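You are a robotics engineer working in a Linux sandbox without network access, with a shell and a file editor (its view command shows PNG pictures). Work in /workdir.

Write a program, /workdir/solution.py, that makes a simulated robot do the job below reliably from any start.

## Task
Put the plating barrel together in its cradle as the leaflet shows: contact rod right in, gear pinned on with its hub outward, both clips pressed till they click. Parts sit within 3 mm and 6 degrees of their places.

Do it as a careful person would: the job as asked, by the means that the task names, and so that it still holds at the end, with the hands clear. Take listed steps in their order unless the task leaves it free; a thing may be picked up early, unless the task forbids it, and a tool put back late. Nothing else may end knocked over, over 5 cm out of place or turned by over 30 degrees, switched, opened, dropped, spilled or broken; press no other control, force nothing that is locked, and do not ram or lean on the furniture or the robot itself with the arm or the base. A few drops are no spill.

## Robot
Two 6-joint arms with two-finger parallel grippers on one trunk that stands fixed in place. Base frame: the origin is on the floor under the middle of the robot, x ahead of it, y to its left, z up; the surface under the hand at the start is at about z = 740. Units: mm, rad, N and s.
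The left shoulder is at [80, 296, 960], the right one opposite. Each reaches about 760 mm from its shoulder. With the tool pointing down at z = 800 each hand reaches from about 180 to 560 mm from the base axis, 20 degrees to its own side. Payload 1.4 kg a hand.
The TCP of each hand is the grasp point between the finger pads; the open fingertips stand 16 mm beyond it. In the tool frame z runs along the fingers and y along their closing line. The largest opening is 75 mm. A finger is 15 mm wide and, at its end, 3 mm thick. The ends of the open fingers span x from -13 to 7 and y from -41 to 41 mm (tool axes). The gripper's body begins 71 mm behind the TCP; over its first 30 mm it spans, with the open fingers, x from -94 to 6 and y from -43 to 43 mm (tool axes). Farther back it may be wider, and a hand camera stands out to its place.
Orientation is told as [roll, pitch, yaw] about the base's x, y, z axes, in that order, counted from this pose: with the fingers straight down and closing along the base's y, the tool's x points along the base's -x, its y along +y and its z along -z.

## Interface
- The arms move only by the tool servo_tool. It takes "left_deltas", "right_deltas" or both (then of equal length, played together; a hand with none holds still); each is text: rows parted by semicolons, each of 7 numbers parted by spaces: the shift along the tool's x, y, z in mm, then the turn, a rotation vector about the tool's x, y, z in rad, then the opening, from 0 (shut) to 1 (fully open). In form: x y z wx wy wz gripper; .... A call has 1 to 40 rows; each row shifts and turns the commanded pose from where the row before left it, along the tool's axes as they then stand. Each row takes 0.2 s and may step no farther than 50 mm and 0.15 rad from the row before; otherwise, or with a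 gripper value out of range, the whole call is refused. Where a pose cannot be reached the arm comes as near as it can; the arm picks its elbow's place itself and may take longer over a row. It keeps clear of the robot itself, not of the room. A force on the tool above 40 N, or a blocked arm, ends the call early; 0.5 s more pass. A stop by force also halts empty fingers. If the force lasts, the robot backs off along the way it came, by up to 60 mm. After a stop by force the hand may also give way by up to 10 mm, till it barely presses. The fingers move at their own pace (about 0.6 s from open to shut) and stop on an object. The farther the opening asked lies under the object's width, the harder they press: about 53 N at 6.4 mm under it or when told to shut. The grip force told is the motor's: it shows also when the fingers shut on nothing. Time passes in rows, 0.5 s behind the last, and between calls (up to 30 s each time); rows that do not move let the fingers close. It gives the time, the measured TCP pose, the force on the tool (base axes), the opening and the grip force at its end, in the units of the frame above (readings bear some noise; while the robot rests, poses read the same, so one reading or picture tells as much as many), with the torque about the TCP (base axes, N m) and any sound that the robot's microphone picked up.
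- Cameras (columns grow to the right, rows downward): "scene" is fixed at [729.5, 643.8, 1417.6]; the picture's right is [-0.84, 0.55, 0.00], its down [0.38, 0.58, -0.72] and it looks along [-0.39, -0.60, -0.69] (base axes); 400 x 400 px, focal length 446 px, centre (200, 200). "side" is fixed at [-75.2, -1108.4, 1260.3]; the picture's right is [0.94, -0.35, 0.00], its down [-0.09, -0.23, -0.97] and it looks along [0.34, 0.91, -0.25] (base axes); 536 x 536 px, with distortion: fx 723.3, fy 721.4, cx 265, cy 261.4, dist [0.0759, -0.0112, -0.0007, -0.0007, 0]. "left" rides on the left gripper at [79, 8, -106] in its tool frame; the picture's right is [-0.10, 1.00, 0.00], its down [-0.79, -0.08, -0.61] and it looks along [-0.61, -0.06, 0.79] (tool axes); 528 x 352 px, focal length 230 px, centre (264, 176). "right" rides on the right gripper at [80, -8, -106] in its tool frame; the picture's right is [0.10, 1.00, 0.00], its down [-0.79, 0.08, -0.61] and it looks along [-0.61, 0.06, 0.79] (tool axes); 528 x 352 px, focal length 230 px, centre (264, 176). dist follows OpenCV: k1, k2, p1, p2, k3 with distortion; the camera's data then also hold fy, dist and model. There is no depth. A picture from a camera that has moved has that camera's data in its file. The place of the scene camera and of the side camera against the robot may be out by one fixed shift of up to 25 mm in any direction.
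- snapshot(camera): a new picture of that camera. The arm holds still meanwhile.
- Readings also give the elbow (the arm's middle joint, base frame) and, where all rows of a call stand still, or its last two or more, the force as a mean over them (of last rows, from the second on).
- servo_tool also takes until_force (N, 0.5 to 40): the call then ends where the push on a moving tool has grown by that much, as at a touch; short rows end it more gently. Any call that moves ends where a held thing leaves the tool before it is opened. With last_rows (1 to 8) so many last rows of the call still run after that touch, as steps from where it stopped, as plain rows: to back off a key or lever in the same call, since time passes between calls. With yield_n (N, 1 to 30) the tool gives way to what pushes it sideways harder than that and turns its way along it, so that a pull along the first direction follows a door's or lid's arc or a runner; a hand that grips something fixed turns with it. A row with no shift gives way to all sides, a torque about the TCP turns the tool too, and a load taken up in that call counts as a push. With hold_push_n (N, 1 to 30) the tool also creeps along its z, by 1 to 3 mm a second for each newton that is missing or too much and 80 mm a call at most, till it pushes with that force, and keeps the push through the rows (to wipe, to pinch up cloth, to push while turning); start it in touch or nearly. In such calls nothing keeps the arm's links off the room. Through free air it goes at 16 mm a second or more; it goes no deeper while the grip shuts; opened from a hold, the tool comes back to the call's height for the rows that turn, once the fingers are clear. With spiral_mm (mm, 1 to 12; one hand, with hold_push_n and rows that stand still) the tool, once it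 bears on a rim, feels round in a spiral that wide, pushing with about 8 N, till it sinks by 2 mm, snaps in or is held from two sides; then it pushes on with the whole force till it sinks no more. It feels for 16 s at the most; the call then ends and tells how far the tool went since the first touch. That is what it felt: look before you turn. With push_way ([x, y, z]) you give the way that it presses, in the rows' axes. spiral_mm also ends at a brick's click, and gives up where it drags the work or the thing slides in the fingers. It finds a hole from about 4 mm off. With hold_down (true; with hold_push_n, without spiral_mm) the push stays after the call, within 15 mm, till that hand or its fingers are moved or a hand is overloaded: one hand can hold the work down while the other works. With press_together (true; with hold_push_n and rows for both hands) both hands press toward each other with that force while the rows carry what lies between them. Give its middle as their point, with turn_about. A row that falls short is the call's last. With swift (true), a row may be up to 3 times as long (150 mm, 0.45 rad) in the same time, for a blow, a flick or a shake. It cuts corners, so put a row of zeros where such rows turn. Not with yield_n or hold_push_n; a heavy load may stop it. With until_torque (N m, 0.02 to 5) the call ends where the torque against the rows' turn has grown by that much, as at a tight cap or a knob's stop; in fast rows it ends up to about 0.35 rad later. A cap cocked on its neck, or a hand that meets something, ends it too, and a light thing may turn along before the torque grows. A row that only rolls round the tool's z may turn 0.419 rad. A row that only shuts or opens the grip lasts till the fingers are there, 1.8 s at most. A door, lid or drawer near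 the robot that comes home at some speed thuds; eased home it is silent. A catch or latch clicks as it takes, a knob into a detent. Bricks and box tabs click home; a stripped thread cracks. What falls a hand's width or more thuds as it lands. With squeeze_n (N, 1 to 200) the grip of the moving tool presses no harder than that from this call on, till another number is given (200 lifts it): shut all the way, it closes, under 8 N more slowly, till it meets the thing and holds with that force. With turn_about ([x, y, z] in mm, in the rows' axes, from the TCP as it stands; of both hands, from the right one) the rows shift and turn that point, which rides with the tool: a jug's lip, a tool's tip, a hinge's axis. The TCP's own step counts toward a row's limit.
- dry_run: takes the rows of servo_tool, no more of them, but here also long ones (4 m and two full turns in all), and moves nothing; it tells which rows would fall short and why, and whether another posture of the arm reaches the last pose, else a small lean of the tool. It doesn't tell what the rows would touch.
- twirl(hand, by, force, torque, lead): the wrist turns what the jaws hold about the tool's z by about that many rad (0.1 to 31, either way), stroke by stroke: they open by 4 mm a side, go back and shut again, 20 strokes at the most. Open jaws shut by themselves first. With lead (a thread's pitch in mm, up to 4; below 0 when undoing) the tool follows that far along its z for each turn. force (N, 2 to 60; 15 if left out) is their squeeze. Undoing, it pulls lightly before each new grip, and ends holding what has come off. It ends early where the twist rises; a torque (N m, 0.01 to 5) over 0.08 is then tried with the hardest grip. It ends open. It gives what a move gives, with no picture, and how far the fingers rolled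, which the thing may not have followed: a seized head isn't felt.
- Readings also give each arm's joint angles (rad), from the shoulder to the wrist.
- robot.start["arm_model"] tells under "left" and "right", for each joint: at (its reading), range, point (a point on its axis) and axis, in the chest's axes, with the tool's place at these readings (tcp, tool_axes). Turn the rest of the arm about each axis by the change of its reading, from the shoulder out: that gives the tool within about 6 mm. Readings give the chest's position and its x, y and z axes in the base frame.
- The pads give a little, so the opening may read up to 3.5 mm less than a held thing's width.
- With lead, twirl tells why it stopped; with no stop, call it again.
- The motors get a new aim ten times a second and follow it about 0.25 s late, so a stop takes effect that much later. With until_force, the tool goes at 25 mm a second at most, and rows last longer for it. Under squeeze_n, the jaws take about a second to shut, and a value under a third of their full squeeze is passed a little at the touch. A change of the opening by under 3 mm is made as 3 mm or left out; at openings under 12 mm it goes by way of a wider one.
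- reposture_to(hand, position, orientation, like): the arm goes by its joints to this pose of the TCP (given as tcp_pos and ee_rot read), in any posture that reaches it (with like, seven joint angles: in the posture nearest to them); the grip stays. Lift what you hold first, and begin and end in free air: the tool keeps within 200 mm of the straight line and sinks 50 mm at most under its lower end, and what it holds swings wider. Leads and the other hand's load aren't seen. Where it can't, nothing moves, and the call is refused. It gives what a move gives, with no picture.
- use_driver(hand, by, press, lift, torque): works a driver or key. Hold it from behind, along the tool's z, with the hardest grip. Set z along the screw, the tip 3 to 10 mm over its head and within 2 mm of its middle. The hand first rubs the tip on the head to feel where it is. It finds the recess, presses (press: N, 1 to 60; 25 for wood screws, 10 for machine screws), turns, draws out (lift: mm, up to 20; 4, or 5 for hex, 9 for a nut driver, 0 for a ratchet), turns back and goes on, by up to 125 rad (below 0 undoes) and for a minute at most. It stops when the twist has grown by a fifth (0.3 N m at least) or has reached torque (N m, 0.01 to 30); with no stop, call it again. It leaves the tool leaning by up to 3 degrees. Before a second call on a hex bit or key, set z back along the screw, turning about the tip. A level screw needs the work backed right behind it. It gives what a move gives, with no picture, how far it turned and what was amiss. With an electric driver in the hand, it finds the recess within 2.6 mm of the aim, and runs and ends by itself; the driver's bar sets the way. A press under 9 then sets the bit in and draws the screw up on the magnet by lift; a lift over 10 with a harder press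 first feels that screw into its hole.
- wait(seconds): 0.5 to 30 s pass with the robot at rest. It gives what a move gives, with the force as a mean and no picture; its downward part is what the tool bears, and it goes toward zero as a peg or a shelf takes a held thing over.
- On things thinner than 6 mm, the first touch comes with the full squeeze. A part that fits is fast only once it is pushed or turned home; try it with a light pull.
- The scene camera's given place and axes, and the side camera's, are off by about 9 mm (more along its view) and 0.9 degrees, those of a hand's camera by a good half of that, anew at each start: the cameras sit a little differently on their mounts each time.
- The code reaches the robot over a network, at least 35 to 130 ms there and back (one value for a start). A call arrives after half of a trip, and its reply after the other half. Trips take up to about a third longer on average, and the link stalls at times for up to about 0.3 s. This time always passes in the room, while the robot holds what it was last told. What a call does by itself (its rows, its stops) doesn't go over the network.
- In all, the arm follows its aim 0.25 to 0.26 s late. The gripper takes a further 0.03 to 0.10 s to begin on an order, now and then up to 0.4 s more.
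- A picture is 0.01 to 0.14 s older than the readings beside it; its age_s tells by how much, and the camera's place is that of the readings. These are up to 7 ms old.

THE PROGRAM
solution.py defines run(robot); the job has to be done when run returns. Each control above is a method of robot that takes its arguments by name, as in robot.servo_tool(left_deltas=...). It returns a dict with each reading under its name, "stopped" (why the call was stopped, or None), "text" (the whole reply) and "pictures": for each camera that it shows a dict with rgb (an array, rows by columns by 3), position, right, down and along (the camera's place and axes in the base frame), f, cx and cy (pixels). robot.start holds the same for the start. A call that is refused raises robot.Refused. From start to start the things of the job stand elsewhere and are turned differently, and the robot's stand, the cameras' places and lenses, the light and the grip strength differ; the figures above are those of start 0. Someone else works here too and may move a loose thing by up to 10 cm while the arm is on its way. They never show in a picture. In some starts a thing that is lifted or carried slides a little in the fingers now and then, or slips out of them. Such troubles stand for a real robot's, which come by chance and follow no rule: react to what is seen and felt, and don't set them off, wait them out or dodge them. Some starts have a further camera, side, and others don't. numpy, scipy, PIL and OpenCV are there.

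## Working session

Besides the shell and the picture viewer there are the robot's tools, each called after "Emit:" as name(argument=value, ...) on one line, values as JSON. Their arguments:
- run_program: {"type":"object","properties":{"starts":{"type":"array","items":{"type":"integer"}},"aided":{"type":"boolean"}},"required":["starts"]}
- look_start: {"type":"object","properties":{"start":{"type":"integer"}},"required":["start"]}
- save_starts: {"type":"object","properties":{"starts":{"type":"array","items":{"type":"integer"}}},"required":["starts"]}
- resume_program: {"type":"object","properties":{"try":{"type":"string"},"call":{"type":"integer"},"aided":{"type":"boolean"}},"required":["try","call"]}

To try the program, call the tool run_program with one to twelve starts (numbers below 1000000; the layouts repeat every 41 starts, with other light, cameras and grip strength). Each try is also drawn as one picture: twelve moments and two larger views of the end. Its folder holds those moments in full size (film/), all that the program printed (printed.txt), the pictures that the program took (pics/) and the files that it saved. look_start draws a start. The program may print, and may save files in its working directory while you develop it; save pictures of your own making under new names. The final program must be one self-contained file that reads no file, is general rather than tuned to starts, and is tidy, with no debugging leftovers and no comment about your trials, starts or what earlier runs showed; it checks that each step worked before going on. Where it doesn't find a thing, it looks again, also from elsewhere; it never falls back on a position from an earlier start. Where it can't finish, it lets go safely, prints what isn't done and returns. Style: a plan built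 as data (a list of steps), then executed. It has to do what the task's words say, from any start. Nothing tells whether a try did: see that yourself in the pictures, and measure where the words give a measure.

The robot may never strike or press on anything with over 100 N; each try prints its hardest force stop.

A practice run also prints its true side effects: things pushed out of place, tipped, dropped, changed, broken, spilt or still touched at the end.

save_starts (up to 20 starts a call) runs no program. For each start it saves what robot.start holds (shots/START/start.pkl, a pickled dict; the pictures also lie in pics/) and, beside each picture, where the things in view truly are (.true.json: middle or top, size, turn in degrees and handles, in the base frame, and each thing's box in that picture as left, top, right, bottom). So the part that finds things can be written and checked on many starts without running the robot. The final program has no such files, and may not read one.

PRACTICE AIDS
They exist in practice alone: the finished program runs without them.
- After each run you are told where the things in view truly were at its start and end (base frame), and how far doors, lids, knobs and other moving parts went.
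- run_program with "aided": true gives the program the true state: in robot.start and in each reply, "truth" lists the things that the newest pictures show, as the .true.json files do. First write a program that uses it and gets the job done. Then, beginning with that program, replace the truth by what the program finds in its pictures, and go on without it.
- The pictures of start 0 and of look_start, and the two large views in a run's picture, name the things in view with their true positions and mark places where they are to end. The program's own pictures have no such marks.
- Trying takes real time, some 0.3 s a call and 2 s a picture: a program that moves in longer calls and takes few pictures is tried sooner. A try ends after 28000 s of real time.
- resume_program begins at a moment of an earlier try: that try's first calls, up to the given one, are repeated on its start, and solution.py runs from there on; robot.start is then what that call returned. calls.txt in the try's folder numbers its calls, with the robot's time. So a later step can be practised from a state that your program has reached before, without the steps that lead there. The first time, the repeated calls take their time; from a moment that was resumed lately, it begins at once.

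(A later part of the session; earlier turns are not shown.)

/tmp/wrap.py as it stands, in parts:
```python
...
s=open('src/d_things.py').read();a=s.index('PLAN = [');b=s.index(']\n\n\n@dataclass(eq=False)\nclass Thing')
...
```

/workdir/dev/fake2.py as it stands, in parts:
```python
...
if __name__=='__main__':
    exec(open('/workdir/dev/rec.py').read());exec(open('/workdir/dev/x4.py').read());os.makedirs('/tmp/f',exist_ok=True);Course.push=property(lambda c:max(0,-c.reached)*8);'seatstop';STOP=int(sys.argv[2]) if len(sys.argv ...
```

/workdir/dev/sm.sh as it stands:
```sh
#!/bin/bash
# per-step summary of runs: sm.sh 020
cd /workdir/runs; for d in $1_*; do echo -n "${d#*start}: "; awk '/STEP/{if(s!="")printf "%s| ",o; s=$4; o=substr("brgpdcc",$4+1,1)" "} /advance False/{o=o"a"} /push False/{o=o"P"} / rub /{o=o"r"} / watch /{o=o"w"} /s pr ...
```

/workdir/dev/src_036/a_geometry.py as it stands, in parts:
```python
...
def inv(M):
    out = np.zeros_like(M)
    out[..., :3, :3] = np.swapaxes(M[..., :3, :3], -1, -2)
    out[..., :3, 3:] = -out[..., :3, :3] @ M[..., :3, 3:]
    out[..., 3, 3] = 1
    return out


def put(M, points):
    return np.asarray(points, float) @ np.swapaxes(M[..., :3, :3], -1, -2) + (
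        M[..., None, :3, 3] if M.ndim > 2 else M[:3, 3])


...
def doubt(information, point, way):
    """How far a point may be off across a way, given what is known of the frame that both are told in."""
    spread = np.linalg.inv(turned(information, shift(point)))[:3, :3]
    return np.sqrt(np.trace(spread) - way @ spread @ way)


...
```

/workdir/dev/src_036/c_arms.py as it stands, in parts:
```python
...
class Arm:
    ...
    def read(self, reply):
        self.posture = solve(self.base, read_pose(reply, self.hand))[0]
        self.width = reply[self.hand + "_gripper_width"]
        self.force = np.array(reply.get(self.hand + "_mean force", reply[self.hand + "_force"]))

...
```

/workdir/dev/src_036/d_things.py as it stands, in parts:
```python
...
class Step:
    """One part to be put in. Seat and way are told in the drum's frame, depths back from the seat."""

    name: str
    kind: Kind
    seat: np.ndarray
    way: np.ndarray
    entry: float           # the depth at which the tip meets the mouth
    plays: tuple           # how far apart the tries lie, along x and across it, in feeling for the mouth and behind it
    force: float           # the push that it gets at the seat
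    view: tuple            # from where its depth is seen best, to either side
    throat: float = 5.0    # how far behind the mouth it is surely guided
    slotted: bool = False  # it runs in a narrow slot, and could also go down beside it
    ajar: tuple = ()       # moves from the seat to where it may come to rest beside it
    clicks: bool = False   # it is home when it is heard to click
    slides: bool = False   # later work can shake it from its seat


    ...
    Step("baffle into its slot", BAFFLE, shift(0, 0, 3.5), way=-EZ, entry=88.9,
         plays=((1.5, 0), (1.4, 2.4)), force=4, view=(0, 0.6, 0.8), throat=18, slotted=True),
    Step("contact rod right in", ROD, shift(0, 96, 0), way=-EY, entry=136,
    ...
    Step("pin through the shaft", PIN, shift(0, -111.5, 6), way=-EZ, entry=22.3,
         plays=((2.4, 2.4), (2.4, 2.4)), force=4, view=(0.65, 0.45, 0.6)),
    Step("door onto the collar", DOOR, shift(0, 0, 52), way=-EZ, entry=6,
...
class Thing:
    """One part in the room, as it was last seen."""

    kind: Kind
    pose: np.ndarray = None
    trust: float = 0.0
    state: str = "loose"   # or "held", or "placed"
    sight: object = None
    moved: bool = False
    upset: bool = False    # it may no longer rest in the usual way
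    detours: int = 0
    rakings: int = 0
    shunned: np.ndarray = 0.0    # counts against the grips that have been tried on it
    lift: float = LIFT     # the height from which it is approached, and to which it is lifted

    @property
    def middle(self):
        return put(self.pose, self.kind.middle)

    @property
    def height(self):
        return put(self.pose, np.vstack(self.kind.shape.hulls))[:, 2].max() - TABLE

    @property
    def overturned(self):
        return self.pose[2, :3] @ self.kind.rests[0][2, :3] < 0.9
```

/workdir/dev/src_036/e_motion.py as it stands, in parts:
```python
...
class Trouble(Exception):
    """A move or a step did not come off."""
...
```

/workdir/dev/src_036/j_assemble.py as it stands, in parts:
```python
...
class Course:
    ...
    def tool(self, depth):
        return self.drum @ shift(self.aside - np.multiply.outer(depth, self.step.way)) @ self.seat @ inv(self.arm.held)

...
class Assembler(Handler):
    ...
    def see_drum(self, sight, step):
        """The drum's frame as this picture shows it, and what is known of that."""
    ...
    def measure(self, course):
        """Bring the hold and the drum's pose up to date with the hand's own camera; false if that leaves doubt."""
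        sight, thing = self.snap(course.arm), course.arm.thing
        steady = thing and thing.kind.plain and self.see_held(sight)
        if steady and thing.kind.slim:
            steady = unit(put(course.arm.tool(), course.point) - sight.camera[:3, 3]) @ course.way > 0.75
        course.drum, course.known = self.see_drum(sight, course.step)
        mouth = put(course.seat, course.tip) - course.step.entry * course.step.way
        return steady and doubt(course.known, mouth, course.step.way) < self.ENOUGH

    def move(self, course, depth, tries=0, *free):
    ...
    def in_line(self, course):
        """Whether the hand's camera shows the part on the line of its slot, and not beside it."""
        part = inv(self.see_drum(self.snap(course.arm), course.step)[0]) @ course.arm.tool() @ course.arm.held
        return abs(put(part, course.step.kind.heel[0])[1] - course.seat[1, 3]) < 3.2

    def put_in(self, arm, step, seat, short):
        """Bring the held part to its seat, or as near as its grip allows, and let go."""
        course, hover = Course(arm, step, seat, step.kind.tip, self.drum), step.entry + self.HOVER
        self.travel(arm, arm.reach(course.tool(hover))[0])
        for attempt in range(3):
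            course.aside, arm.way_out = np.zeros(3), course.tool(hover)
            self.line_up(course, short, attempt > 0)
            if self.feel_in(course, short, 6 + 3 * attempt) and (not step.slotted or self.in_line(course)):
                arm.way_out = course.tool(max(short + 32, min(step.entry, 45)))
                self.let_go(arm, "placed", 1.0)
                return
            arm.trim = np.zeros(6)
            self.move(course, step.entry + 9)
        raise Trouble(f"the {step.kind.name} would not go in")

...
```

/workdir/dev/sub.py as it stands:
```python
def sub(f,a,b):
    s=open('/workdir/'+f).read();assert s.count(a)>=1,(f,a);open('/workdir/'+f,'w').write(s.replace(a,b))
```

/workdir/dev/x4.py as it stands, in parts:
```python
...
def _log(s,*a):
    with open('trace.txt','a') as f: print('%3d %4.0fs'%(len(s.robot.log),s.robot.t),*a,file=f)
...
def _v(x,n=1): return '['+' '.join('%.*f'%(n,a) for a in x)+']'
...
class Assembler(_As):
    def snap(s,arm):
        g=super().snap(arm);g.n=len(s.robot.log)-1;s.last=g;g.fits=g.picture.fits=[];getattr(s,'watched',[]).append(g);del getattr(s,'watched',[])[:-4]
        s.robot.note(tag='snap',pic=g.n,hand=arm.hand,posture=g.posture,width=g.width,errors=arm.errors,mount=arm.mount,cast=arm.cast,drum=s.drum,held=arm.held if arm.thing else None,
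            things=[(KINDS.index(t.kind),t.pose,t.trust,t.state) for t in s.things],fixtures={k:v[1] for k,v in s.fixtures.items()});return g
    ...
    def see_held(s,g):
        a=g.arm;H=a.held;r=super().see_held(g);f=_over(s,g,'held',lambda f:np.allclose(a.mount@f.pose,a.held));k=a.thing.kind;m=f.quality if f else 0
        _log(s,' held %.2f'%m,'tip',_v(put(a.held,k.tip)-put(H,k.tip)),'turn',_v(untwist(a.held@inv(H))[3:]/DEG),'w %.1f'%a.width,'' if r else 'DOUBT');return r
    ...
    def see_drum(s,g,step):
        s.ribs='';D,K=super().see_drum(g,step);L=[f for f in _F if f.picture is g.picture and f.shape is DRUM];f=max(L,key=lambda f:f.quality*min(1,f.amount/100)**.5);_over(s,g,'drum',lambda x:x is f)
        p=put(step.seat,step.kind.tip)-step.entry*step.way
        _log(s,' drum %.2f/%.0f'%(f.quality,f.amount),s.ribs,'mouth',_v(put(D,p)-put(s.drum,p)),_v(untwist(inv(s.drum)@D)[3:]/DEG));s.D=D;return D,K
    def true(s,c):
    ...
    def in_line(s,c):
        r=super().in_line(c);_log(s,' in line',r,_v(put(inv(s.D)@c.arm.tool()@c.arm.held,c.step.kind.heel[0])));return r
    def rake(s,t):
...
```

```bash
cd /workdir; cat > /tmp/e.py <<'EOF'
exec(open('/workdir/dev/sub.py').read())
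sub('src/d_things.py','''    slotted: bool = False  # it runs in a narrow slot, and could also go down beside it
''','''    slotted: bool = False  # it runs in a narrow slot, and is rubbed along that where it is held up
    leeway: tuple = ()     # seen farther off than this in x and y, it has gone down beside its slot or hole
''')
sub('src/d_things.py','''throat=18, slotted=True),''','''throat=18, slotted=True, leeway=(np.inf, 3.2)),''')
sub('src/d_things.py','''force=4, view=(0.65, 0.45, 0.6)),''','''force=4, view=(0.65, 0.45, 0.6), leeway=(4.2, 4.2)),''')
sub('src/j_assemble.py','''    @property
    def way(self):
''','''    @property
    def mouth(self):
        return put(self.seat, self.tip) - self.step.entry * self.step.way

    @property
    def way(self):
''')
sub('src/j_assemble.py','''        mouth = put(course.seat, course.tip) - course.step.entry * course.step.way
        return steady and doubt(course.known, mouth, course.step.way) < self.ENOUGH
''','''        return steady and doubt(course.known, course.mouth, course.step.way) < self.ENOUGH
''')
sub('src/j_assemble.py','''        """Whether the hand's camera shows the part on the line of its slot, and not beside it."""
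        part = inv(self.see_drum(self.snap(course.arm), course.step)[0]) @ course.arm.tool() @ course.arm.held
        return abs(put(part, course.step.kind.heel[0])[1] - course.seat[1, 3]) < 3.2
''','''        """Whether the hand's camera shows the part in its slot or hole, and not beside it."""
        arm, step, sight = course.arm, course.step, self.snap(course.arm)
        if step.kind.plain:
            self.see_held(sight)
        part = inv(self.see_drum(sight, step)[0]) @ arm.tool() @ arm.held
        off = put(part @ inv(course.seat), course.mouth) - course.mouth
        return np.linalg.norm(off[:2] / step.leeway) < 1
''')
sub('src/j_assemble.py','''(not step.slotted or self.in_line(course))''','''(not step.leeway or self.in_line(course))''')
sub('dev/x4.py','''_log(s,' in line',r,_v(put(inv(s.D)@c.arm.tool()@c.arm.held,c.step.kind.heel[0])));return r''','''_log(s,' in line',r,_v(put(inv(s.D)@c.arm.tool()@c.arm.held@inv(c.seat),c.mouth)-c.mouth),'doubt %.1f'%doubt(s.K,c.mouth,c.step.way),'aside',_v(np.zeros(3)+c.aside),'watched',c.watched);return r''')
sub('dev/x4.py','''s.D=D;return D,K''','''s.D=D;s.K=K;return D,K''')
EOF
python /tmp/e.py; cat > /tmp/r.py <<'EOF'
STOP=4
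_loc=Assembler.locate
def _l(s,kind):
    if getattr(s,'lost',0): raise Trouble('lost')
    try: return _loc(s,kind)
    except Trouble: s.lost=1;raise
Assembler.locate=_l
EOF
bash dev/mk.sh dev/x4.py /tmp/r.py; python dev/layouts.py 2>/dev/null | head -45
```

```text
 0 D 495, 100 |d    1, 199,-110|g -104,-118,  91|p   64,-138, 153|c -101,-182, -83|c  -32,-227, 180
 1 D 495, 100 |d -140, -44,  89|g -128,-192, 155|p   82,-133, -29|c  -25,-170, 131|c   52,-311,-159
 2 D 445,   0 |d -151, -33,  99|g -150,-168,  33|p  -64,-192,  85|c    2,-178,-149|c    5,-304, -67
 3 D 445, 100 |d  -33, 218, 158|g -133,-106,-126|p   22,-285, -62|c   11,-231,  59|c  -61,-200,-141|barr  255,  31, -93
 4 D 445, -50 |d -131,   4, -88|g  -74,-199,  -5|p  192,-264,-154|c   19,-222,-180|c -100,-295, 177
 5 D 395,  50 |d  109, -55,-102|g -103,-252,  -4|p  192,-241,-155|c  -19,-188,  28|c   48,-191, 161|barr  276,  36, -92
 6 D 395, 100 |d -137, -17, 110|g -156,-196, -86|p  105, -23,  26|c  -35,-170, -22|c  -98,-192,-178|barr  276, -77, -88
 7 D 445,   0 |d -123, -34, -74|g -105,-214,-165|p   81,-155, -10|c    0,-187, -93|c  -91,-301,   2
 8 D 445,  50 |d   -4, 197, -52|g -112, -82, -11|p   75,-111,-168|c -154,-173,  12|c  -19,-286, -84
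 9 D 545,   0 |d -130, -75, 148|g  -18,-185,-105|p  126,-115, -11|c   71,-182,  16|c  -41,-295, 174
10 D 545, 100 |d -118,  14, -73|g -129,-145, -67|p   94, -99, -96|c  -24,-163,-110|c    9,-316, -25
11 D 445,   0 |d -127,  41,-164|g -127,-134,-138|p   86,-123,  87|c  -60,-227,-154|c   60,-244,-102
12 D 395,   0 |d  -90, 235, 180|g -118,-283,-117|p   94, -85,-129|c -110, -90,  22|c  -38,-179,  67
13 D 545, 100 |d -124,  -3, -78|g -102,-215, -30|p   36,-338,  98|c   25,-203,  95|c  -27,-305, -34
14 D 495, -50 |d   11, 201,  75|g  -50,-132,  95|p  103, -79, 179|c -107,-212, -70|c  -38,-269, -56
15 D 495,  50 |d   -4, 189, 111|g -110,-131, 114|p  154,-278,-109|c   10,-235, -63|c    9,-286,-107
16 D 395,   0 |d -132,   1, -70|g -138,-137, -32|p  126,-260, -29|c   92, -95, -58|c  -55,-175, -16
17 D 495,   0 |d -139,  13, -93|g  -48,-148,  74|p  165,-269,  47|c   34,-174,-162|c  -47,-305, -50
18 D 395,   0 |d -137,  11,-122|g  -88,-234,-156|p   89,-320,-109|c  -52,-160,-121|c    3,-279, -21
19 D 495,   0 |d  116, -57,  77|g -131, -42,  96|p   49,-177,-167|c  -79,-168,  72|c -136,-226,-174
20 D 595,  50 |d -100,  14,  96|g -128,-128, -78|p   42,-115, -69|c  -26,-163, -94|c -107,-264,-178
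21 D 395, 100 |d -122,  10, -53|g  -88,-189, -91|p  -60,-334,  76|c    3,-240,  98|c    0,-176, 123|barr  260,  -4, -91
22 D 445, 150 |d -115,   3,-111|g  -98,-249,  67|p  102, -86,-126|c  -37,-167,  48|c   36,-190, -86|barr  261, -25, -91
23 D 395,  50 |d -137,  26,-129|g -143,-143, 106|p  -69,-176, -80|c  108,-104,  -2|c   12,-206, 146
24 D 495,   0 |d -119,  12,  83|g -129,-280,  80|p   86,-148,-177|c  -41,-177,   9|c  -38,-310,  -4
25 D 545,   0 |d -130,   3, -72|g -114,-176,  58|p   89, -87, 177|c  -10,-217,-148|c  -26,-288, 140
26 D 495,  50 |d  -74, 209, 179|g -104,-136,-134|p   91,-112, 135|c   31,-217, -36|c  -73,-298,-177
27 D 395, 150 |d -127,  41,-172|g -144,-131,   6|p   98,  -3, 176|c   51,-156, -76|c -121,-190, -90|barr  236, -30, -91
28 D 495, 100 |d -118, -47, 101|g -128,-186, -75|p  255,-242,-143|c    1,-204,-116|c  -38,-295, -69
29 D 495,   0 |d -137,  23,-103|g -142,-200, -97|p   48,-345, -40|c   12,-203,-146|c  -11,-292, 178
30 D 395, 150 |d -138,  12,  75|g -126,-283, -56|p   17,-207, -12|c  -49,-187, -99|c   36,-289, -24|barr  275, -55, -90
31 D 445, -50 |d -149,  14,  66|g  -73,-162,-173|p  128,-127,-104|c   76,-217,  53|c  -35,-261, 123
32 D 495,  50 |d -124,   5,-112|g -131,-203, -12|p   85,-290, -41|c    9,-198,-115|c -127,-293, -60
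33 D 495,   0 |d  -70, 250, 169|g -121,-122,  11|p  109, -74, 144|c  -72,-215,-109|c  -92,-306,   1
34 D 495,   0 |d -132, -22, -80|g -135,-187,  52|p   12,-314, 111|c    9,-238, -28|c  -49,-209,-163
35 D 445,   0 |d -152,  27, -85|g -138,-205, 152|p   98, -46, 122|c  -40,-195,-139|c   41,-255, -94
36 D 545, 100 |d   -7,-356, -11|g -106, -98, -58|p   46,-272,   2|c    1,-166, 155|c -137,-198, 169
37 D 545,   0 |d -115, -32, 100|g -104,-243, -40|p  -12,-188,  86|c -129,-158,-127|c    7,-269,  76
38 D 445,   0 |d  -94, 201, 162|g -155,-246, 149|p  103,-124,-174|c   28,-172, -87|c  -43,-240,-144
39 D 445,  50 |d   -4, 198,-137|g -124,-105, -20|p   33,-281,-163|c   97,-144,  97|c  117,-265, 111
```

Emit:
run_program(starts=[2070,2111,2152,2193,2101,2063,2086,1291], aided=true)

```text
start 2070: the program ran to its end; ended at 655 s after 320 calls; force stops 0; side effects: none; picture: runs/037_start2070/film.png
truly, at the start (base frame, mm): baffle plate middle [475.0, 180.0, 785.0], turned -90.0 degrees; contact rod middle [695.0, 224.0, 755.0], turned 90.0 degrees; drive gear middle [467.0, -78.0, 749.0], turned -78.0 degrees; lock pin middle [637.0, -65.0, 746.0], turned -69.0 degrees; barrel door middle [495.0, 64.0, 753.0], turned 96.0 degrees; door clip middle [569.0, -113.0, 755.0], turned -94.0 degrees; door clip middle [488.0, -214.0, 755.0], turned -178.0 degrees; barrel drum middle [595.0, 37.0, 814.0], turned -90.0 degrees
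truly, at the end (base frame, mm): baffle plate middle [596.0, 51.0, 812.0], turned -94.0 degrees; contact rod middle [596.0, 95.0, 808.0], turned -175.0 degrees; drive gear middle [595.0, -43.0, 808.0], turned 179.0 degrees; lock pin middle [596.0, -60.0, 813.0], turned -87.0 degrees; barrel door middle [495.0, 64.0, 753.0], turned 96.0 degrees; door clip middle [569.0, -113.0, 755.0], turned -94.0 degrees; door clip middle [488.0, -214.0, 755.0], turned -178.0 degrees
stop
Not done: door onto the collar; clip at the gear's end; clip at the rod's end
t 655 cpu 120 MB 252

start 2111: the program ran to its end; ended at 899 s after 448 calls; force stops 0; side effects: none; picture: runs/037_start2111/film.png
truly, at the start (base frame, mm): baffle plate middle [475.0, 180.0, 785.0], turned -90.0 degrees; contact rod middle [695.0, 224.0, 755.0], turned 90.0 degrees; drive gear middle [467.0, -78.0, 749.0], turned -78.0 degrees; lock pin middle [637.0, -65.0, 746.0], turned -69.0 degrees; barrel door middle [495.0, 64.0, 753.0], turned 96.0 degrees; door clip middle [569.0, -113.0, 755.0], turned -94.0 degrees; door clip middle [488.0, -214.0, 755.0], turned -178.0 degrees; barrel drum middle [595.0, 37.0, 814.0], turned -90.0 degrees
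truly, at the end (base frame, mm): baffle plate middle [595.0, 50.0, 812.0], turned -95.0 degrees; contact rod middle [596.0, 94.0, 808.0], turned -2.0 degrees; drive gear middle [594.0, -44.0, 808.0], turned 179.0 degrees; lock pin middle [593.0, -62.0, 813.0], turned -5.0 degrees; barrel door middle [495.0, 64.0, 753.0], turned 96.0 degrees; door clip middle [569.0, -113.0, 755.0], turned -94.0 degrees; door clip middle [488.0, -214.0, 755.0], turned -178.0 degrees
stop
Not done: door onto the collar; clip at the gear's end; clip at the rod's end
t 899 cpu 127 MB 252

start 2152: the program ran to its end; ended at 681 s after 330 calls; force stops 0; side effects: none; picture: runs/037_start2152/film.png
truly, at the start (base frame, mm): baffle plate middle [475.0, 180.0, 785.0], turned -90.0 degrees; contact rod middle [695.0, 224.0, 755.0], turned 90.0 degrees; drive gear middle [467.0, -78.0, 749.0], turned -78.0 degrees; lock pin middle [637.0, -65.0, 746.0], turned -69.0 degrees; barrel door middle [495.0, 64.0, 753.0], turned 96.0 degrees; door clip middle [569.0, -113.0, 755.0], turned -94.0 degrees; door clip middle [488.0, -214.0, 755.0], turned -178.0 degrees
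truly, at the end (base frame, mm): baffle plate middle [595.0, 50.0, 812.0], turned -97.0 degrees; contact rod middle [596.0, 94.0, 808.0], turned -175.0 degrees; drive gear middle [593.0, -44.0, 808.0], turned 179.0 degrees; lock pin middle [594.0, -62.0, 813.0], turned 42.0 degrees; barrel door middle [495.0, 64.0, 753.0], turned 96.0 degrees; door clip middle [569.0, -113.0, 755.0], turned -94.0 degrees; door clip middle [488.0, -214.0, 755.0], turned -178.0 degrees
stop
Not done: door onto the collar; clip at the gear's end; clip at the rod's end
t 681 cpu 115 MB 251

start 2193: the program ran to its end; ended at 758 s after 319 calls; force stops 0; side effects: none; picture: runs/037_start2193/film.png
truly, at the start (base frame, mm): baffle plate middle [475.0, 180.0, 785.0], turned -90.0 degrees; contact rod middle [695.0, 223.0, 755.0], turned 90.0 degrees; drive gear middle [467.0, -78.0, 749.0], turned -78.0 degrees; lock pin middle [637.0, -65.0, 746.0], turned -69.0 degrees; barrel door middle [495.0, 64.0, 753.0], turned 96.0 degrees; door clip middle [569.0, -113.0, 755.0], turned -94.0 degrees; door clip middle [488.0, -214.0, 755.0], turned -178.0 degrees; barrel drum middle [595.0, 37.0, 814.0], turned -90.0 degrees
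truly, at the end (base frame, mm): baffle plate middle [595.0, 51.0, 812.0], turned -92.0 degrees; contact rod middle [595.0, 94.0, 808.0], turned -178.0 degrees; drive gear middle [594.0, -43.0, 808.0], turned 143.0 degrees; lock pin middle [594.0, -61.0, 813.0], turned -86.0 degrees; barrel door middle [495.0, 64.0, 753.0], turned 96.0 degrees; door clip middle [569.0, -113.0, 755.0], turned -94.0 degrees; door clip middle [488.0, -214.0, 755.0], turned -178.0 degrees
gear onto the shaft, hub outward: the gear slipped out of the fingers
pin through the shaft: the pin slipped out of the fingers
stop
Not done: door onto the collar; clip at the gear's end; clip at the rod's end
t 758 cpu 128 MB 255

start 2101: the program ran to its end; ended at 662 s after 295 calls; force stops 0; side effects: none; picture: runs/037_start2101/film.png
truly, at the start (base frame, mm): baffle plate middle [425.0, 230.0, 785.0], turned -90.0 degrees; contact rod middle [645.0, 274.0, 755.0], turned 90.0 degrees; drive gear middle [416.0, -45.0, 749.0], turned -67.0 degrees; lock pin middle [639.0, 1.0, 746.0], turned -96.0 degrees; barrel door middle [427.0, 114.0, 753.0], turned -73.0 degrees; door clip middle [521.0, -63.0, 755.0], turned -110.0 degrees; door clip middle [554.0, -216.0, 755.0], turned -25.0 degrees; barrel drum middle [545.0, 87.0, 814.0], turned -90.0 degrees
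truly, at the end (base frame, mm): baffle plate middle [546.0, 101.0, 812.0], turned -93.0 degrees; contact rod middle [546.0, 145.0, 808.0], turned -174.0 degrees; drive gear middle [546.0, 7.0, 808.0], turned -33.0 degrees; lock pin middle [547.0, -10.0, 813.0], turned 79.0 degrees; barrel door middle [427.0, 114.0, 753.0], turned -73.0 degrees; door clip middle [521.0, -63.0, 755.0], turned -110.0 degrees; door clip middle [554.0, -216.0, 755.0], turned -25.0 degrees
stop
Not done: door onto the collar; clip at the gear's end; clip at the rod's end
t 661 cpu 120 MB 254

start 2063: the program ran to its end; ended at 601 s after 285 calls; force stops 0; side effects: none; picture: runs/037_start2063/film.png
truly, at the start (base frame, mm): baffle plate middle [425.0, 230.0, 785.0], turned -90.0 degrees; contact rod middle [645.0, 274.0, 755.0], turned 90.0 degrees; drive gear middle [443.0, -115.0, 749.0], turned -30.0 degrees; lock pin middle [581.0, -238.0, 746.0], turned 98.0 degrees; barrel door middle [421.0, 98.0, 753.0], turned -78.0 degrees; door clip middle [570.0, -103.0, 755.0], turned 95.0 degrees; door clip middle [518.0, -205.0, 755.0], turned -34.0 degrees
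truly, at the end (base frame, mm): baffle plate middle [545.0, 101.0, 812.0], turned -93.0 degrees; contact rod middle [545.0, 144.0, 808.0], turned -2.0 degrees; drive gear middle [544.0, 7.0, 808.0], turned -1.0 degrees; lock pin middle [544.0, -10.0, 813.0], turned -16.0 degrees; barrel door middle [421.0, 98.0, 753.0], turned -78.0 degrees; door clip middle [570.0, -103.0, 755.0], turned 95.0 degrees; door clip middle [518.0, -205.0, 755.0], turned -34.0 degrees
pin through the shaft: the pin slipped out of the fingers
stop
Not done: door onto the collar; clip at the gear's end; clip at the rod's end
t 601 cpu 94 MB 257

start 2086: the program ran to its end; ended at 646 s after 310 calls; force stops 0; side effects: none; picture: runs/037_start2086/film.png
truly, at the start (base frame, mm): baffle plate middle [425.0, 230.0, 785.0], turned -90.0 degrees; contact rod middle [645.0, 274.0, 755.0], turned 90.0 degrees; drive gear middle [439.0, 2.0, 749.0], turned -58.0 degrees; lock pin middle [591.0, -172.0, 746.0], turned 2.0 degrees; barrel door middle [538.0, -256.0, 753.0], turned -11.0 degrees; door clip middle [546.0, -66.0, 755.0], turned 155.0 degrees; door clip middle [408.0, -97.0, 755.0], turned 169.0 degrees
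truly, at the end (base frame, mm): baffle plate middle [545.0, 101.0, 812.0], turned -94.0 degrees; contact rod middle [545.0, 145.0, 808.0], turned -7.0 degrees; drive gear middle [545.0, 7.0, 808.0], turned 152.0 degrees; lock pin middle [544.0, -10.0, 813.0], turned -131.0 degrees; barrel door middle [538.0, -256.0, 753.0], turned -11.0 degrees; door clip middle [546.0, -66.0, 755.0], turned 155.0 degrees; door clip middle [408.0, -97.0, 755.0], turned 169.0 degrees
pin through the shaft: the fingers missed the pin
stop
Not done: door onto the collar; clip at the gear's end; clip at the rod's end
t 646 cpu 101 MB 282

start 1291: the program ran to its end; ended at 698 s after 331 calls; force stops 0; side effects: none; picture: runs/037_start1291/film.png
truly, at the start (base frame, mm): baffle plate middle [475.0, 180.0, 785.0], turned -90.0 degrees; contact rod middle [695.0, 223.0, 755.0], turned 90.0 degrees; drive gear middle [467.0, -78.0, 749.0], turned -78.0 degrees; lock pin middle [637.0, -65.0, 746.0], turned -69.0 degrees; barrel door middle [495.0, 64.0, 753.0], turned 96.0 degrees; door clip middle [569.0, -113.0, 755.0], turned -94.0 degrees; door clip middle [488.0, -214.0, 755.0], turned -178.0 degrees; barrel drum middle [595.0, 37.0, 814.0], turned -90.0 degrees
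truly, at the end (base frame, mm): baffle plate middle [596.0, 51.0, 812.0], turned -94.0 degrees; contact rod middle [596.0, 95.0, 808.0], turned -7.0 degrees; drive gear middle [596.0, -43.0, 808.0], turned 180.0 degrees; lock pin middle [595.0, -61.0, 813.0], turned 42.0 degrees; barrel door middle [495.0, 64.0, 753.0], turned 96.0 degrees; door clip middle [564.0, -133.0, 755.0], turned -96.0 degrees; door clip middle [488.0, -214.0, 755.0], turned -178.0 degrees
stop
Not done: door onto the collar; clip at the gear's end; clip at the rod's end
t 698 cpu 124 MB 244
```

```bash
cd /workdir; bash dev/sm.sh 037; grep -H "in line" runs/037_*/trace.txt | cut -c6-; for s in 2070 2111 2152; do echo == $s; awk '/STEP 3/{p=1} p' runs/037_start$s/trace.txt | awk '/choose.*direct/{q=1} q' | cut -c1-260; done
```

```text
1291: b war| r wp| g aaa| p dKKdw  692s
2063: b warp| r wp| g w| p dT  595s
2070: b war| r waaap| g | p dKdw  648s
2086: b warar| r wp| g w| p dTd  640s
2101: b war| r wp| g w| p dKd  655s
2111: b war| r wp| g | p dKdwaaaaaaawaaaaaaaaaaw  893s
2152: b war| r wp| g aaaa| p dKdw  675s
2193: b warar| r wp| g Twa| p dKdTw  752s
037_start1291/trace.txt: 95  234s  in line True [0.0 -0.5 18.1] doubt 0.6 aside [1.4 0.0 0.0] watched True
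037_start1291/trace.txt:326  685s  in line True [-1.7 -1.3 0.4] doubt 1.3 aside [0.0 0.0 0.0] watched True
037_start2063/trace.txt: 94  228s  in line True [1.4 1.0 18.5] doubt 0.6 aside [0.0 0.0 0.0] watched True
037_start2063/trace.txt:280  583s  in line True [0.6 1.2 -2.4] doubt 0.8 aside [0.0 0.0 0.0] watched False
037_start2070/trace.txt: 96  250s  in line True [0.3 -0.5 19.6] doubt 0.6 aside [0.0 0.0 0.0] watched True
037_start2070/trace.txt:315  641s  in line True [0.1 2.4 0.9] doubt 1.1 aside [0.0 0.0 0.0] watched True
037_start2086/trace.txt:109  254s  in line True [-0.3 0.3 21.0] doubt 0.6 aside [-1.4 0.0 0.0] watched True
037_start2086/trace.txt:305  633s  in line True [-0.5 1.5 -2.7] doubt 0.7 aside [0.0 0.0 0.0] watched False
037_start2101/trace.txt: 87  218s  in line True [0.5 -0.8 20.0] doubt 0.6 aside [0.0 0.0 0.0] watched True
037_start2101/trace.txt:290  644s  in line True [0.3 -0.5 3.0] doubt 0.8 aside [0.0 0.0 0.0] watched False
037_start2111/trace.txt:108  297s  in line True [-1.1 0.9 19.4] doubt 0.6 aside [1.4 0.0 0.0] watched True
037_start2111/trace.txt:443  886s  in line True [-0.3 -0.9 0.2] doubt 1.1 aside [0.0 0.0 0.0] watched True
037_start2152/trace.txt: 92  213s  in line True [0.6 -0.7 20.5] doubt 0.6 aside [1.5 0.0 0.0] watched True
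037_start2152/trace.txt:325  666s  in line True [0.1 0.4 0.2] doubt 1.3 aside [0.0 0.0 0.0] watched True
037_start2193/trace.txt: 95  241s  in line True [0.4 -0.8 19.0] doubt 0.7 aside [0.0 0.0 0.0] watched True
037_start2193/trace.txt:314  745s  in line True [-1.4 -1.5 0.3] doubt 1.2 aside [0.0 0.0 0.0] watched True
== 2070
274  563s choose right direct merit 0.4 width 13 lean -18 spot cpu 113
277  582s  pregrasp q 0.43 [0.0 0.4 0.1][0.5 0.0 -0.0] [ 1.8 -2.   0.4]
284  589s  lower 0.8 miss [-0.2 0.5 -0.8] F [-2 -2 2]
285  591s  grip 0 -> 11.5
289  604s   move 35:33.9[-0.8 -0.6]F2 x2 aside [0.0 0.0 0.0] trim [0.5 0.7 -0.4]
290  604s  held 0.36 tip [-0.3 1.1 -0.5] turn [-0.2 0.1 0.5] w 11.5 
290  604s  drum 0.39/80  mouth [2.3 1.7 -0.2] [-0.5 0.0 0.5]
290  604s  measured False ERR [-1.1 1.9 -1.1]
292  610s  drum 0.35/237  mouth [0.7 -0.0 0.0] [-0.1 -0.4 0.1]
294  614s  drum 0.32/181  mouth [0.6 0.8 1.3] [-0.3 0.4 0.2]
296  617s  drum 0.35/258  mouth [1.4 2.0 0.3] [-0.2 -0.3 0.1]
298  620s  drum 0.40/210  mouth [1.8 2.7 0.3] [-0.1 -0.4 0.2]
299  626s  watch 0.25/20[-0.9 0.3 0.3] 0.36/12[-1.0 0.1 0.3] 0.38/17[-0.9 0.3 0.4] 0.39/19[-0.8 0.4 0.5] tip [-0.1 -0.3 0.1] turn [-0.5 0.2 0.1] ERR [-1.1 0.8 -0.0]
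304  631s   move 28:26.7[-0.3 -0.0]F0 x5 aside [0.0 0.0 0.0] trim [-1.3 1.0 -0.4]
311  638s  advance True 25:26.0[-0.5 -0.1]F1 23:23.6[-2.0 -0.2]F2 20:20.8[-1.9 0.2]F2 18:17.6[-0.8 -0.1]F2 15:14.3[-1.2 0.2]F3 7:7.0[-1.2 -0.3]F1 4:3.7[-1.4 -0.4]F2
314  641s  push True f4:0.1[-1.1 -0.4][-7 -1 2] f6:-1.3[-1.5 0.9][-0 -1 8]
315  641s  held 0.45 tip [0.2 -0.1 0.1] turn [0.0 -0.0 0.0] w 11.5 
315  641s  drum 0.43/60  mouth [1.8 0.9 -0.7] [-0.0 0.1 0.1]
315  641s  in line True [0.1 2.4 0.9] doubt 1.1 aside [0.0 0.0 0.0] watched True
316  642s  grip 32 -> 31.4
319  648s  drum 0.50/161  mouth [0.9 -0.5 -0.2] [0.2 0.1 -0.1]
319  648s inspect True q 0.49 [-0.4 0.2 0.3] [0.1 0.0 0.0] [([1.0, -110.0, 5.0], -87.0, 0)]
== 2111
270  623s choose right direct merit 0.5 width 13 lean -18 spot cpu 114
273  640s  pregrasp q 0.40 [0.0 -0.3 0.1][-0.4 -0.1 0.0] [ 1.  -2.1  0.4]
280  649s  lower 1.0 miss [-0.4 -0.5 -1.0] F [-3 0 2]
281  650s  grip 0 -> 11.7
286  664s   move 35:35.4[-0.0 -1.5]F2 x2 aside [0.0 0.0 0.0] trim [-0.1 1.7 -0.9]
287  664s  held 0.55 tip [0.3 -0.0 0.1] turn [-0.0 0.1 0.1] w 11.7 
287  664s  drum 0.52/79  mouth [1.4 0.3 0.2] [-0.6 -0.0 -0.2]
287  664s  measured False ERR [0.6 0.4 -0.7]
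289  671s  drum 0.41/244  mouth [0.6 -0.5 -0.8] [-0.1 0.3 0.2]
291  674s  drum 0.43/282  mouth [1.2 0.8 -0.8] [-0.0 0.0 0.2]
293  681s  drum 0.56/112  mouth [0.9 0.0 0.3] [-0.2 -0.1 0.3]
296  693s  drum 0.60/128  mouth [1.3 0.1 -0.0] [-0.4 0.0 -0.1]
297  701s  watch 0.43/16[-0.9 0.1 0.4] 0.38/17[-0.8 0.3 0.5] 0.43/20[-1.0 -0.2 0.1] 0.41/23[0.1 0.6 0.8] tip [0.1 2.2 -1.6] turn [5.2 -1.4 -0.0] ERR [1.3 1.7 -0.4]
302  707s   move 28:26.2[-2.4 -0.6]F2 x5 aside [0.0 0.0 0.0] trim [-1.1 1.1 -4.2]
306  711s  advance False 25:24.0[-3.2 -0.7]F2 23:21.5[-2.6 -0.3]F2 20:21.4[0.2 1.1]F3 18:21.1[1.7 2.4]F3
308  713s   move 27:23.2[1.2 -0.3]F-1 x2 aside [2.4 0.0 0.0] trim [1.8 0.6 -4.2]
312  717s  advance False 24:23.0[0.7 0.8]F-0 22:23.6[1.9 0.1]F2 19:21.5[0.3 -0.6]F3 17:20.9[-0.1 0.7]F6
314  720s   move 27:23.2[1.6 -0.1]F-1 x2 aside [-2.4 0.0 0.0] trim [-0.9 0.2 -4.2]
318  724s  advance False 24:22.6[1.3 0.1]F1 22:22.1[1.2 0.4]F1 19:22.0[1.0 -0.4]F2 17:21.0[0.5 0.8]F3
320  726s   move 27:27.1[-1.5 0.1]F0 x2 aside [0.0 2.4 0.0] trim [-1.8 1.1 -4.1]
323  729s  advance False 24:25.7[-1.6 0.4]F2 22:21.3[-2.8 -0.1]F2 19:21.4[-1.6 1.2]F4
325  731s   move 27:23.1[0.5 -0.4]F-2 x2 aside [0.0 -2.4 0.0] trim [0.1 -0.3 -4.2]
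329  736s  advance False 24:22.6[0.3 -0.4]F0 22:21.8[-0.0 0.4]F2 19:21.2[-0.1 -0.2]F3 17:20.6[-0.4 0.9]F6
330  737s   move 27:27.9[0.3 0.3]F0 x1 aside [4.8 0.0 0.0] trim [-0.1 -0.3 -4.2]
334  741s  advance False 24:26.0[-0.3 0.1]F1 22:22.2[-1.1 -0.4]F0 19:21.2[-0.2 -0.7]F3 17:20.8[0.1 1.1]F5
336  743s   move 27:23.8[-0.2 -0.8]F-2 x2 aside [-4.8 0.0 0.0] trim [0.1 0.3 -4.2]
340  748s  advance False 24:22.5[-1.4 -0.3]F1 22:22.8[1.5 -0.9]F1 19:21.3[-0.1 0.2]F3 17:21.0[0.0 0.9]F4
341  749s   move 31:30.9[-1.5 -0.2]F-3 x1 aside [-4.8 0.0 0.0] trim [0.0 0.0 0.0]
343  751s   move 35:36.9[-0.7 0.4]F1 x2 aside [0.0 0.0 0.0] trim [0.6 -0.4 -3.0]
344  751s  held 0.54 tip [-1.3 -0.0 -0.7] turn [-0.1 -0.1 0.1] w 11.7 
344  751s  drum 0.60/79  mouth [-0.1 1.1 -0.6] [0.1 0.0 -0.4]
344  751s  measured False ERR [1.4 1.4 -0.3]
346  758s  drum 0.52/178  mouth [-1.5 -1.8 -1.4] [0.1 0.2 -0.4]
348  760s  drum 0.43/191  mouth [0.4 0.8 0.6] [-0.3 0.5 -0.2]
350  767s  drum 0.58/126  mouth [-0.7 0.1 -0.4] [-0.2 0.1 -0.7]
352  770s  drum 0.64/145  mouth [-0.8 -1.8 1.2] [-0.3 -0.1 -0.8]
353  778s  watch 0.33/16[-0.7 0.4 0.5] 0.47/17[-0.9 0.4 0.3] 0.30/20[-0.2 0.7 0.7] 0.49/14[-0.1 0.5 0.9] tip [-1.4 -4.0 0.6] turn [-8.7 2.4 0.0] ERR [-0.1 0.6 0.1]
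356  782s   move 28:27.7[0.3 0.4]F2 x3 aside [0.0 0.0 0.0] trim [0.8 2.1 -3.1]
361  787s  advance False 25:24.4[0.1 -0.7]F1 23:23.3[0.9 0.7]F1 20:22.2[1.0 0.4]F3 18:21.5[0.4 1.0]F3 15:21.1[0.6 2.2]F4
363  790s   move 27:24.1[-1.9 0.2]F-1 x2 aside [2.4 0.0 0.0] trim [1.3 0.3 -3.0]
367  794s  advance False 24:23.2[-2.0 -0.7]F1 22:23.0[1.2 0.3]F4 19:22.7[1.1 0.8]F3 17:22.3[1.2 1.4]F4
368  795s   move 27:24.9[0.5 -0.4]F-2 x1 aside [-2.4 0.0 0.0] trim [1.1 0.2 -3.0]
371  798s  advance False 24:24.5[0.3 -0.1]F-2 22:23.4[0.2 -0.6]F1 19:22.6[-0.1 0.0]F4
373  800s   move 27:28.0[0.5 0.6]F-1 x2 aside [0.0 2.4 0.0] trim [1.6 0.5 -2.9]
377  804s  advance False 24:27.9[0.9 0.1]F1 22:25.5[-0.7 -0.1]F1 19:22.6[-0.8 0.4]F3 17:22.3[0.3 0.8]F4
379  807s   move 27:23.9[0.7 0.6]F-2 x2 aside [0.0 -2.4 0.0] trim [1.4 -0.1 -3.0]
384  812s  advance False 24:23.4[0.7 0.1]F-1 22:22.4[0.9 -1.0]F-1 19:21.8[0.3 -0.6]F1 17:21.4[0.1 0.1]F1 14:20.4[0.1 0.2]F3
386  814s   move 27:26.4[-1.0 0.0]F-1 x2 aside [4.8 0.0 0.0] trim [0.8 0.7 -3.0]
391  819s  advance False 24:26.8[-0.1 0.4]F2 22:25.0[0.3 -0.7]F1 19:23.0[-0.8 0.7]F3 17:22.9[1.0 1.0]F2 14:22.5[1.1 0.2]F4
393  822s   move 27:27.1[-1.7 0.2]F-1 x2 aside [-4.8 0.0 0.0] trim [2.1 0.1 -2.9]
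397  826s  advance False 24:27.4[-0.6 -1.3]F2 22:24.3[-2.6 -0.1]F2 19:22.6[-0.6 1.0]F3 17:22.6[0.7 0.7]F4
399  828s   move 27:28.7[1.4 -0.0]F-0 x2 aside [0.0 4.8 0.0] trim [3.0 1.3 -2.9]
403  832s  advance False 24:27.7[1.0 0.1]F2 22:24.9[1.5 -0.2]F1 19:23.0[0.2 0.3]F3 17:22.7[0.4 0.4]F4
405  835s   move 27:24.1[-0.6 0.4]F-3 x2 aside [0.0 -4.8 0.0] trim [0.6 0.4 -3.0]
409  839s  advance False 24:24.0[-0.9 -0.1]F-2 22:23.4[-0.8 -0.2]F1 19:22.7[-0.9 -0.1]F2 17:21.5[-0.7 0.8]F3
411  841s   move 27:27.8[0.2 0.8]F-1 x2 aside [2.4 2.4 0.0] trim [3.4 0.3 -3.0]
415  846s  advance False 24:27.6[1.3 1.0]F1 22:23.5[-1.9 -0.5]F1 19:22.9[-1.1 0.8]F3 17:22.5[1.0 1.4]F3
416  847s   move 31:32.0[-1.9 0.1]F-3 x1 aside [2.4 2.4 0.0] trim [0.0 0.0 0.0]
418  849s   move 35:37.0[-0.7 0.2]F-1 x2 aside [0.0 0.0 0.0] trim [0.6 -0.4 -1.5]
419  849s  held 0.57 tip [0.4 -0.3 0.4] turn [0.0 -0.2 -0.1] w 11.7 
419  849s  drum 0.61/79  mouth [0.5 -0.3 0.4] [-0.1 -0.2 -0.9]
419  849s  measured False ERR [1.5 -0.0 -0.7]
421  856s  drum 0.46/162  mouth [-0.3 -0.6 -1.0] [0.0 0.3 0.1]
423  858s  drum 0.42/259  mouth [-0.0 0.3 -0.2] [0.1 0.4 0.0]
425  861s  drum 0.40/266  mouth [1.0 2.7 0.2] [0.1 -0.0 -0.0]
427  864s  drum 0.41/272  mouth [1.0 1.7 1.1] [-0.1 0.1 -0.2]
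428  871s  watch 0.30/24[-0.9 0.2 0.4] 0.44/13[-0.9 0.2 0.3] 0.48/13[-0.9 0.1 0.5] 0.34/14[-0.9 0.2 0.4] tip [-0.0 -0.0 0.1] turn [0.0 -0.0 -0.0] ERR [1.5 1.0 -1.6]
431  874s   move 28:29.9[-0.3 -0.3]F2 x3 aside [0.0 0.0 0.0] trim [3.1 -0.7 -3.2]
439  882s  advance True 25:25.1[-1.0 -0.3]F2 23:25.1[-0.2 -0.1]F2 20:23.5[-0.3 -0.8]F2 18:19.0[-0.4 -1.0]F2 15:17.3[-0.6 -1.0]F2 13:14.6[-0.8 -1.4]F3 5:5.3[-0.6 -0.9]F2 2:3.2[-0.6 -0.5]F2
442  886s  push True f4:0.3[-1.5 -1.7][-0 2 3] f6:-2.4[-1.6 -1.4][-4 -1 6]
443  886s  held 0.50 tip [0.1 -0.1 0.1] turn [0.0 -0.1 -0.0] w 11.7 
443  886s  drum 0.48/59  mouth [-0.2 -1.1 0.4] [-0.1 0.0 -1.1]
443  886s  in line True [-0.3 -0.9 0.2] doubt 1.1 aside [0.0 0.0 0.0] watched True
444  887s  grip 32 -> 31.7
447  893s  drum 0.47/189  mouth [-2.8 1.0 -0.9] [0.2 -0.2 -0.8]
447  893s inspect True q 0.50 [-0.2 0.1 -0.0] [-0.1 -0.5 -0.0] [([-2.0, -112.0, 5.0], -5.0, 0)]
== 2152
286  589s choose right direct merit 0.5 width 13 lean -18 spot cpu 110
289  608s  pregrasp q 0.46 [0.0 -0.2 0.9][0.1 0.1 -0.0] [ 1.5 -1.3  0.4]
296  616s  lower 0.4 miss [0.3 -0.1 -0.4] F [-4 -4 3]
297  617s  grip 0 -> 11.5
301  630s   move 35:33.9[-0.7 0.1]F1 x2 aside [0.0 0.0 0.0] trim [0.2 0.5 -0.3]
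302  630s  held 0.50 tip [0.4 0.1 0.2] turn [-0.1 0.0 0.2] w 11.5 
302  630s  drum 0.52/78  mouth [2.9 0.1 -0.2] [-0.3 -0.1 -0.1]
302  630s  measured False ERR [0.6 0.5 -1.0]
304  637s  drum 0.56/278  mouth [0.8 -0.2 -1.3] [0.1 -0.2 0.3]
306  639s  drum 0.57/264  mouth [0.9 -0.4 0.4] [-0.1 -0.3 0.1]
308  642s  drum 0.50/219  mouth [-0.2 -1.8 -1.4] [-0.0 -0.1 -0.1]
310  646s  drum 0.42/181  mouth [1.6 1.0 1.0] [-0.1 -0.2 0.2]
311  652s  watch 0.42/15[-0.9 0.2 0.4] 0.41/14[-0.9 0.2 0.4] 0.41/10[-0.9 0.2 0.4] 0.54/16[-0.9 0.2 0.4] tip [0.0 0.0 -0.1] turn [-0.0 0.0 0.0] ERR [0.6 0.5 -0.1]
314  655s   move 28:26.7[-0.7 -0.0]F0 x3 aside [0.0 0.0 0.0] trim [0.8 -0.3 -0.3]
321  663s  advance True 25:25.8[-1.2 0.5]F2 23:23.3[-0.4 0.1]F1 20:21.2[0.3 0.1]F1 18:19.6[0.6 0.6]F2 15:17.3[0.6 0.2]F2 7:8.8[-0.4 -0.3]F1 3:3.2[-0.3 -0.4]F1
324  666s  push True f4:-0.6[-2.7 -0.9][-4 -0 2] f6:-1.8[-2.0 -0.4][-2 -2 7]
325  666s  held 0.59 tip [0.1 0.9 -0.2] turn [-0.2 0.1 0.5] w 11.5 
325  666s  drum 0.53/61  mouth [0.4 -0.4 -0.4] [-0.1 -0.0 -0.8]
325  666s  in line True [0.1 0.4 0.2] doubt 1.3 aside [0.0 0.0 0.0] watched True
326  668s  grip 32 -> 31.5
329  675s  drum 0.55/250  mouth [-1.3 0.8 -0.9] [0.1 -0.1 -0.5]
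329  675s inspect True q 0.59 [0.1 -0.1 0.3] [0.3 0.2 0.0] [([-1.0, -112.0, 5.0], 42.0, 0)]
```

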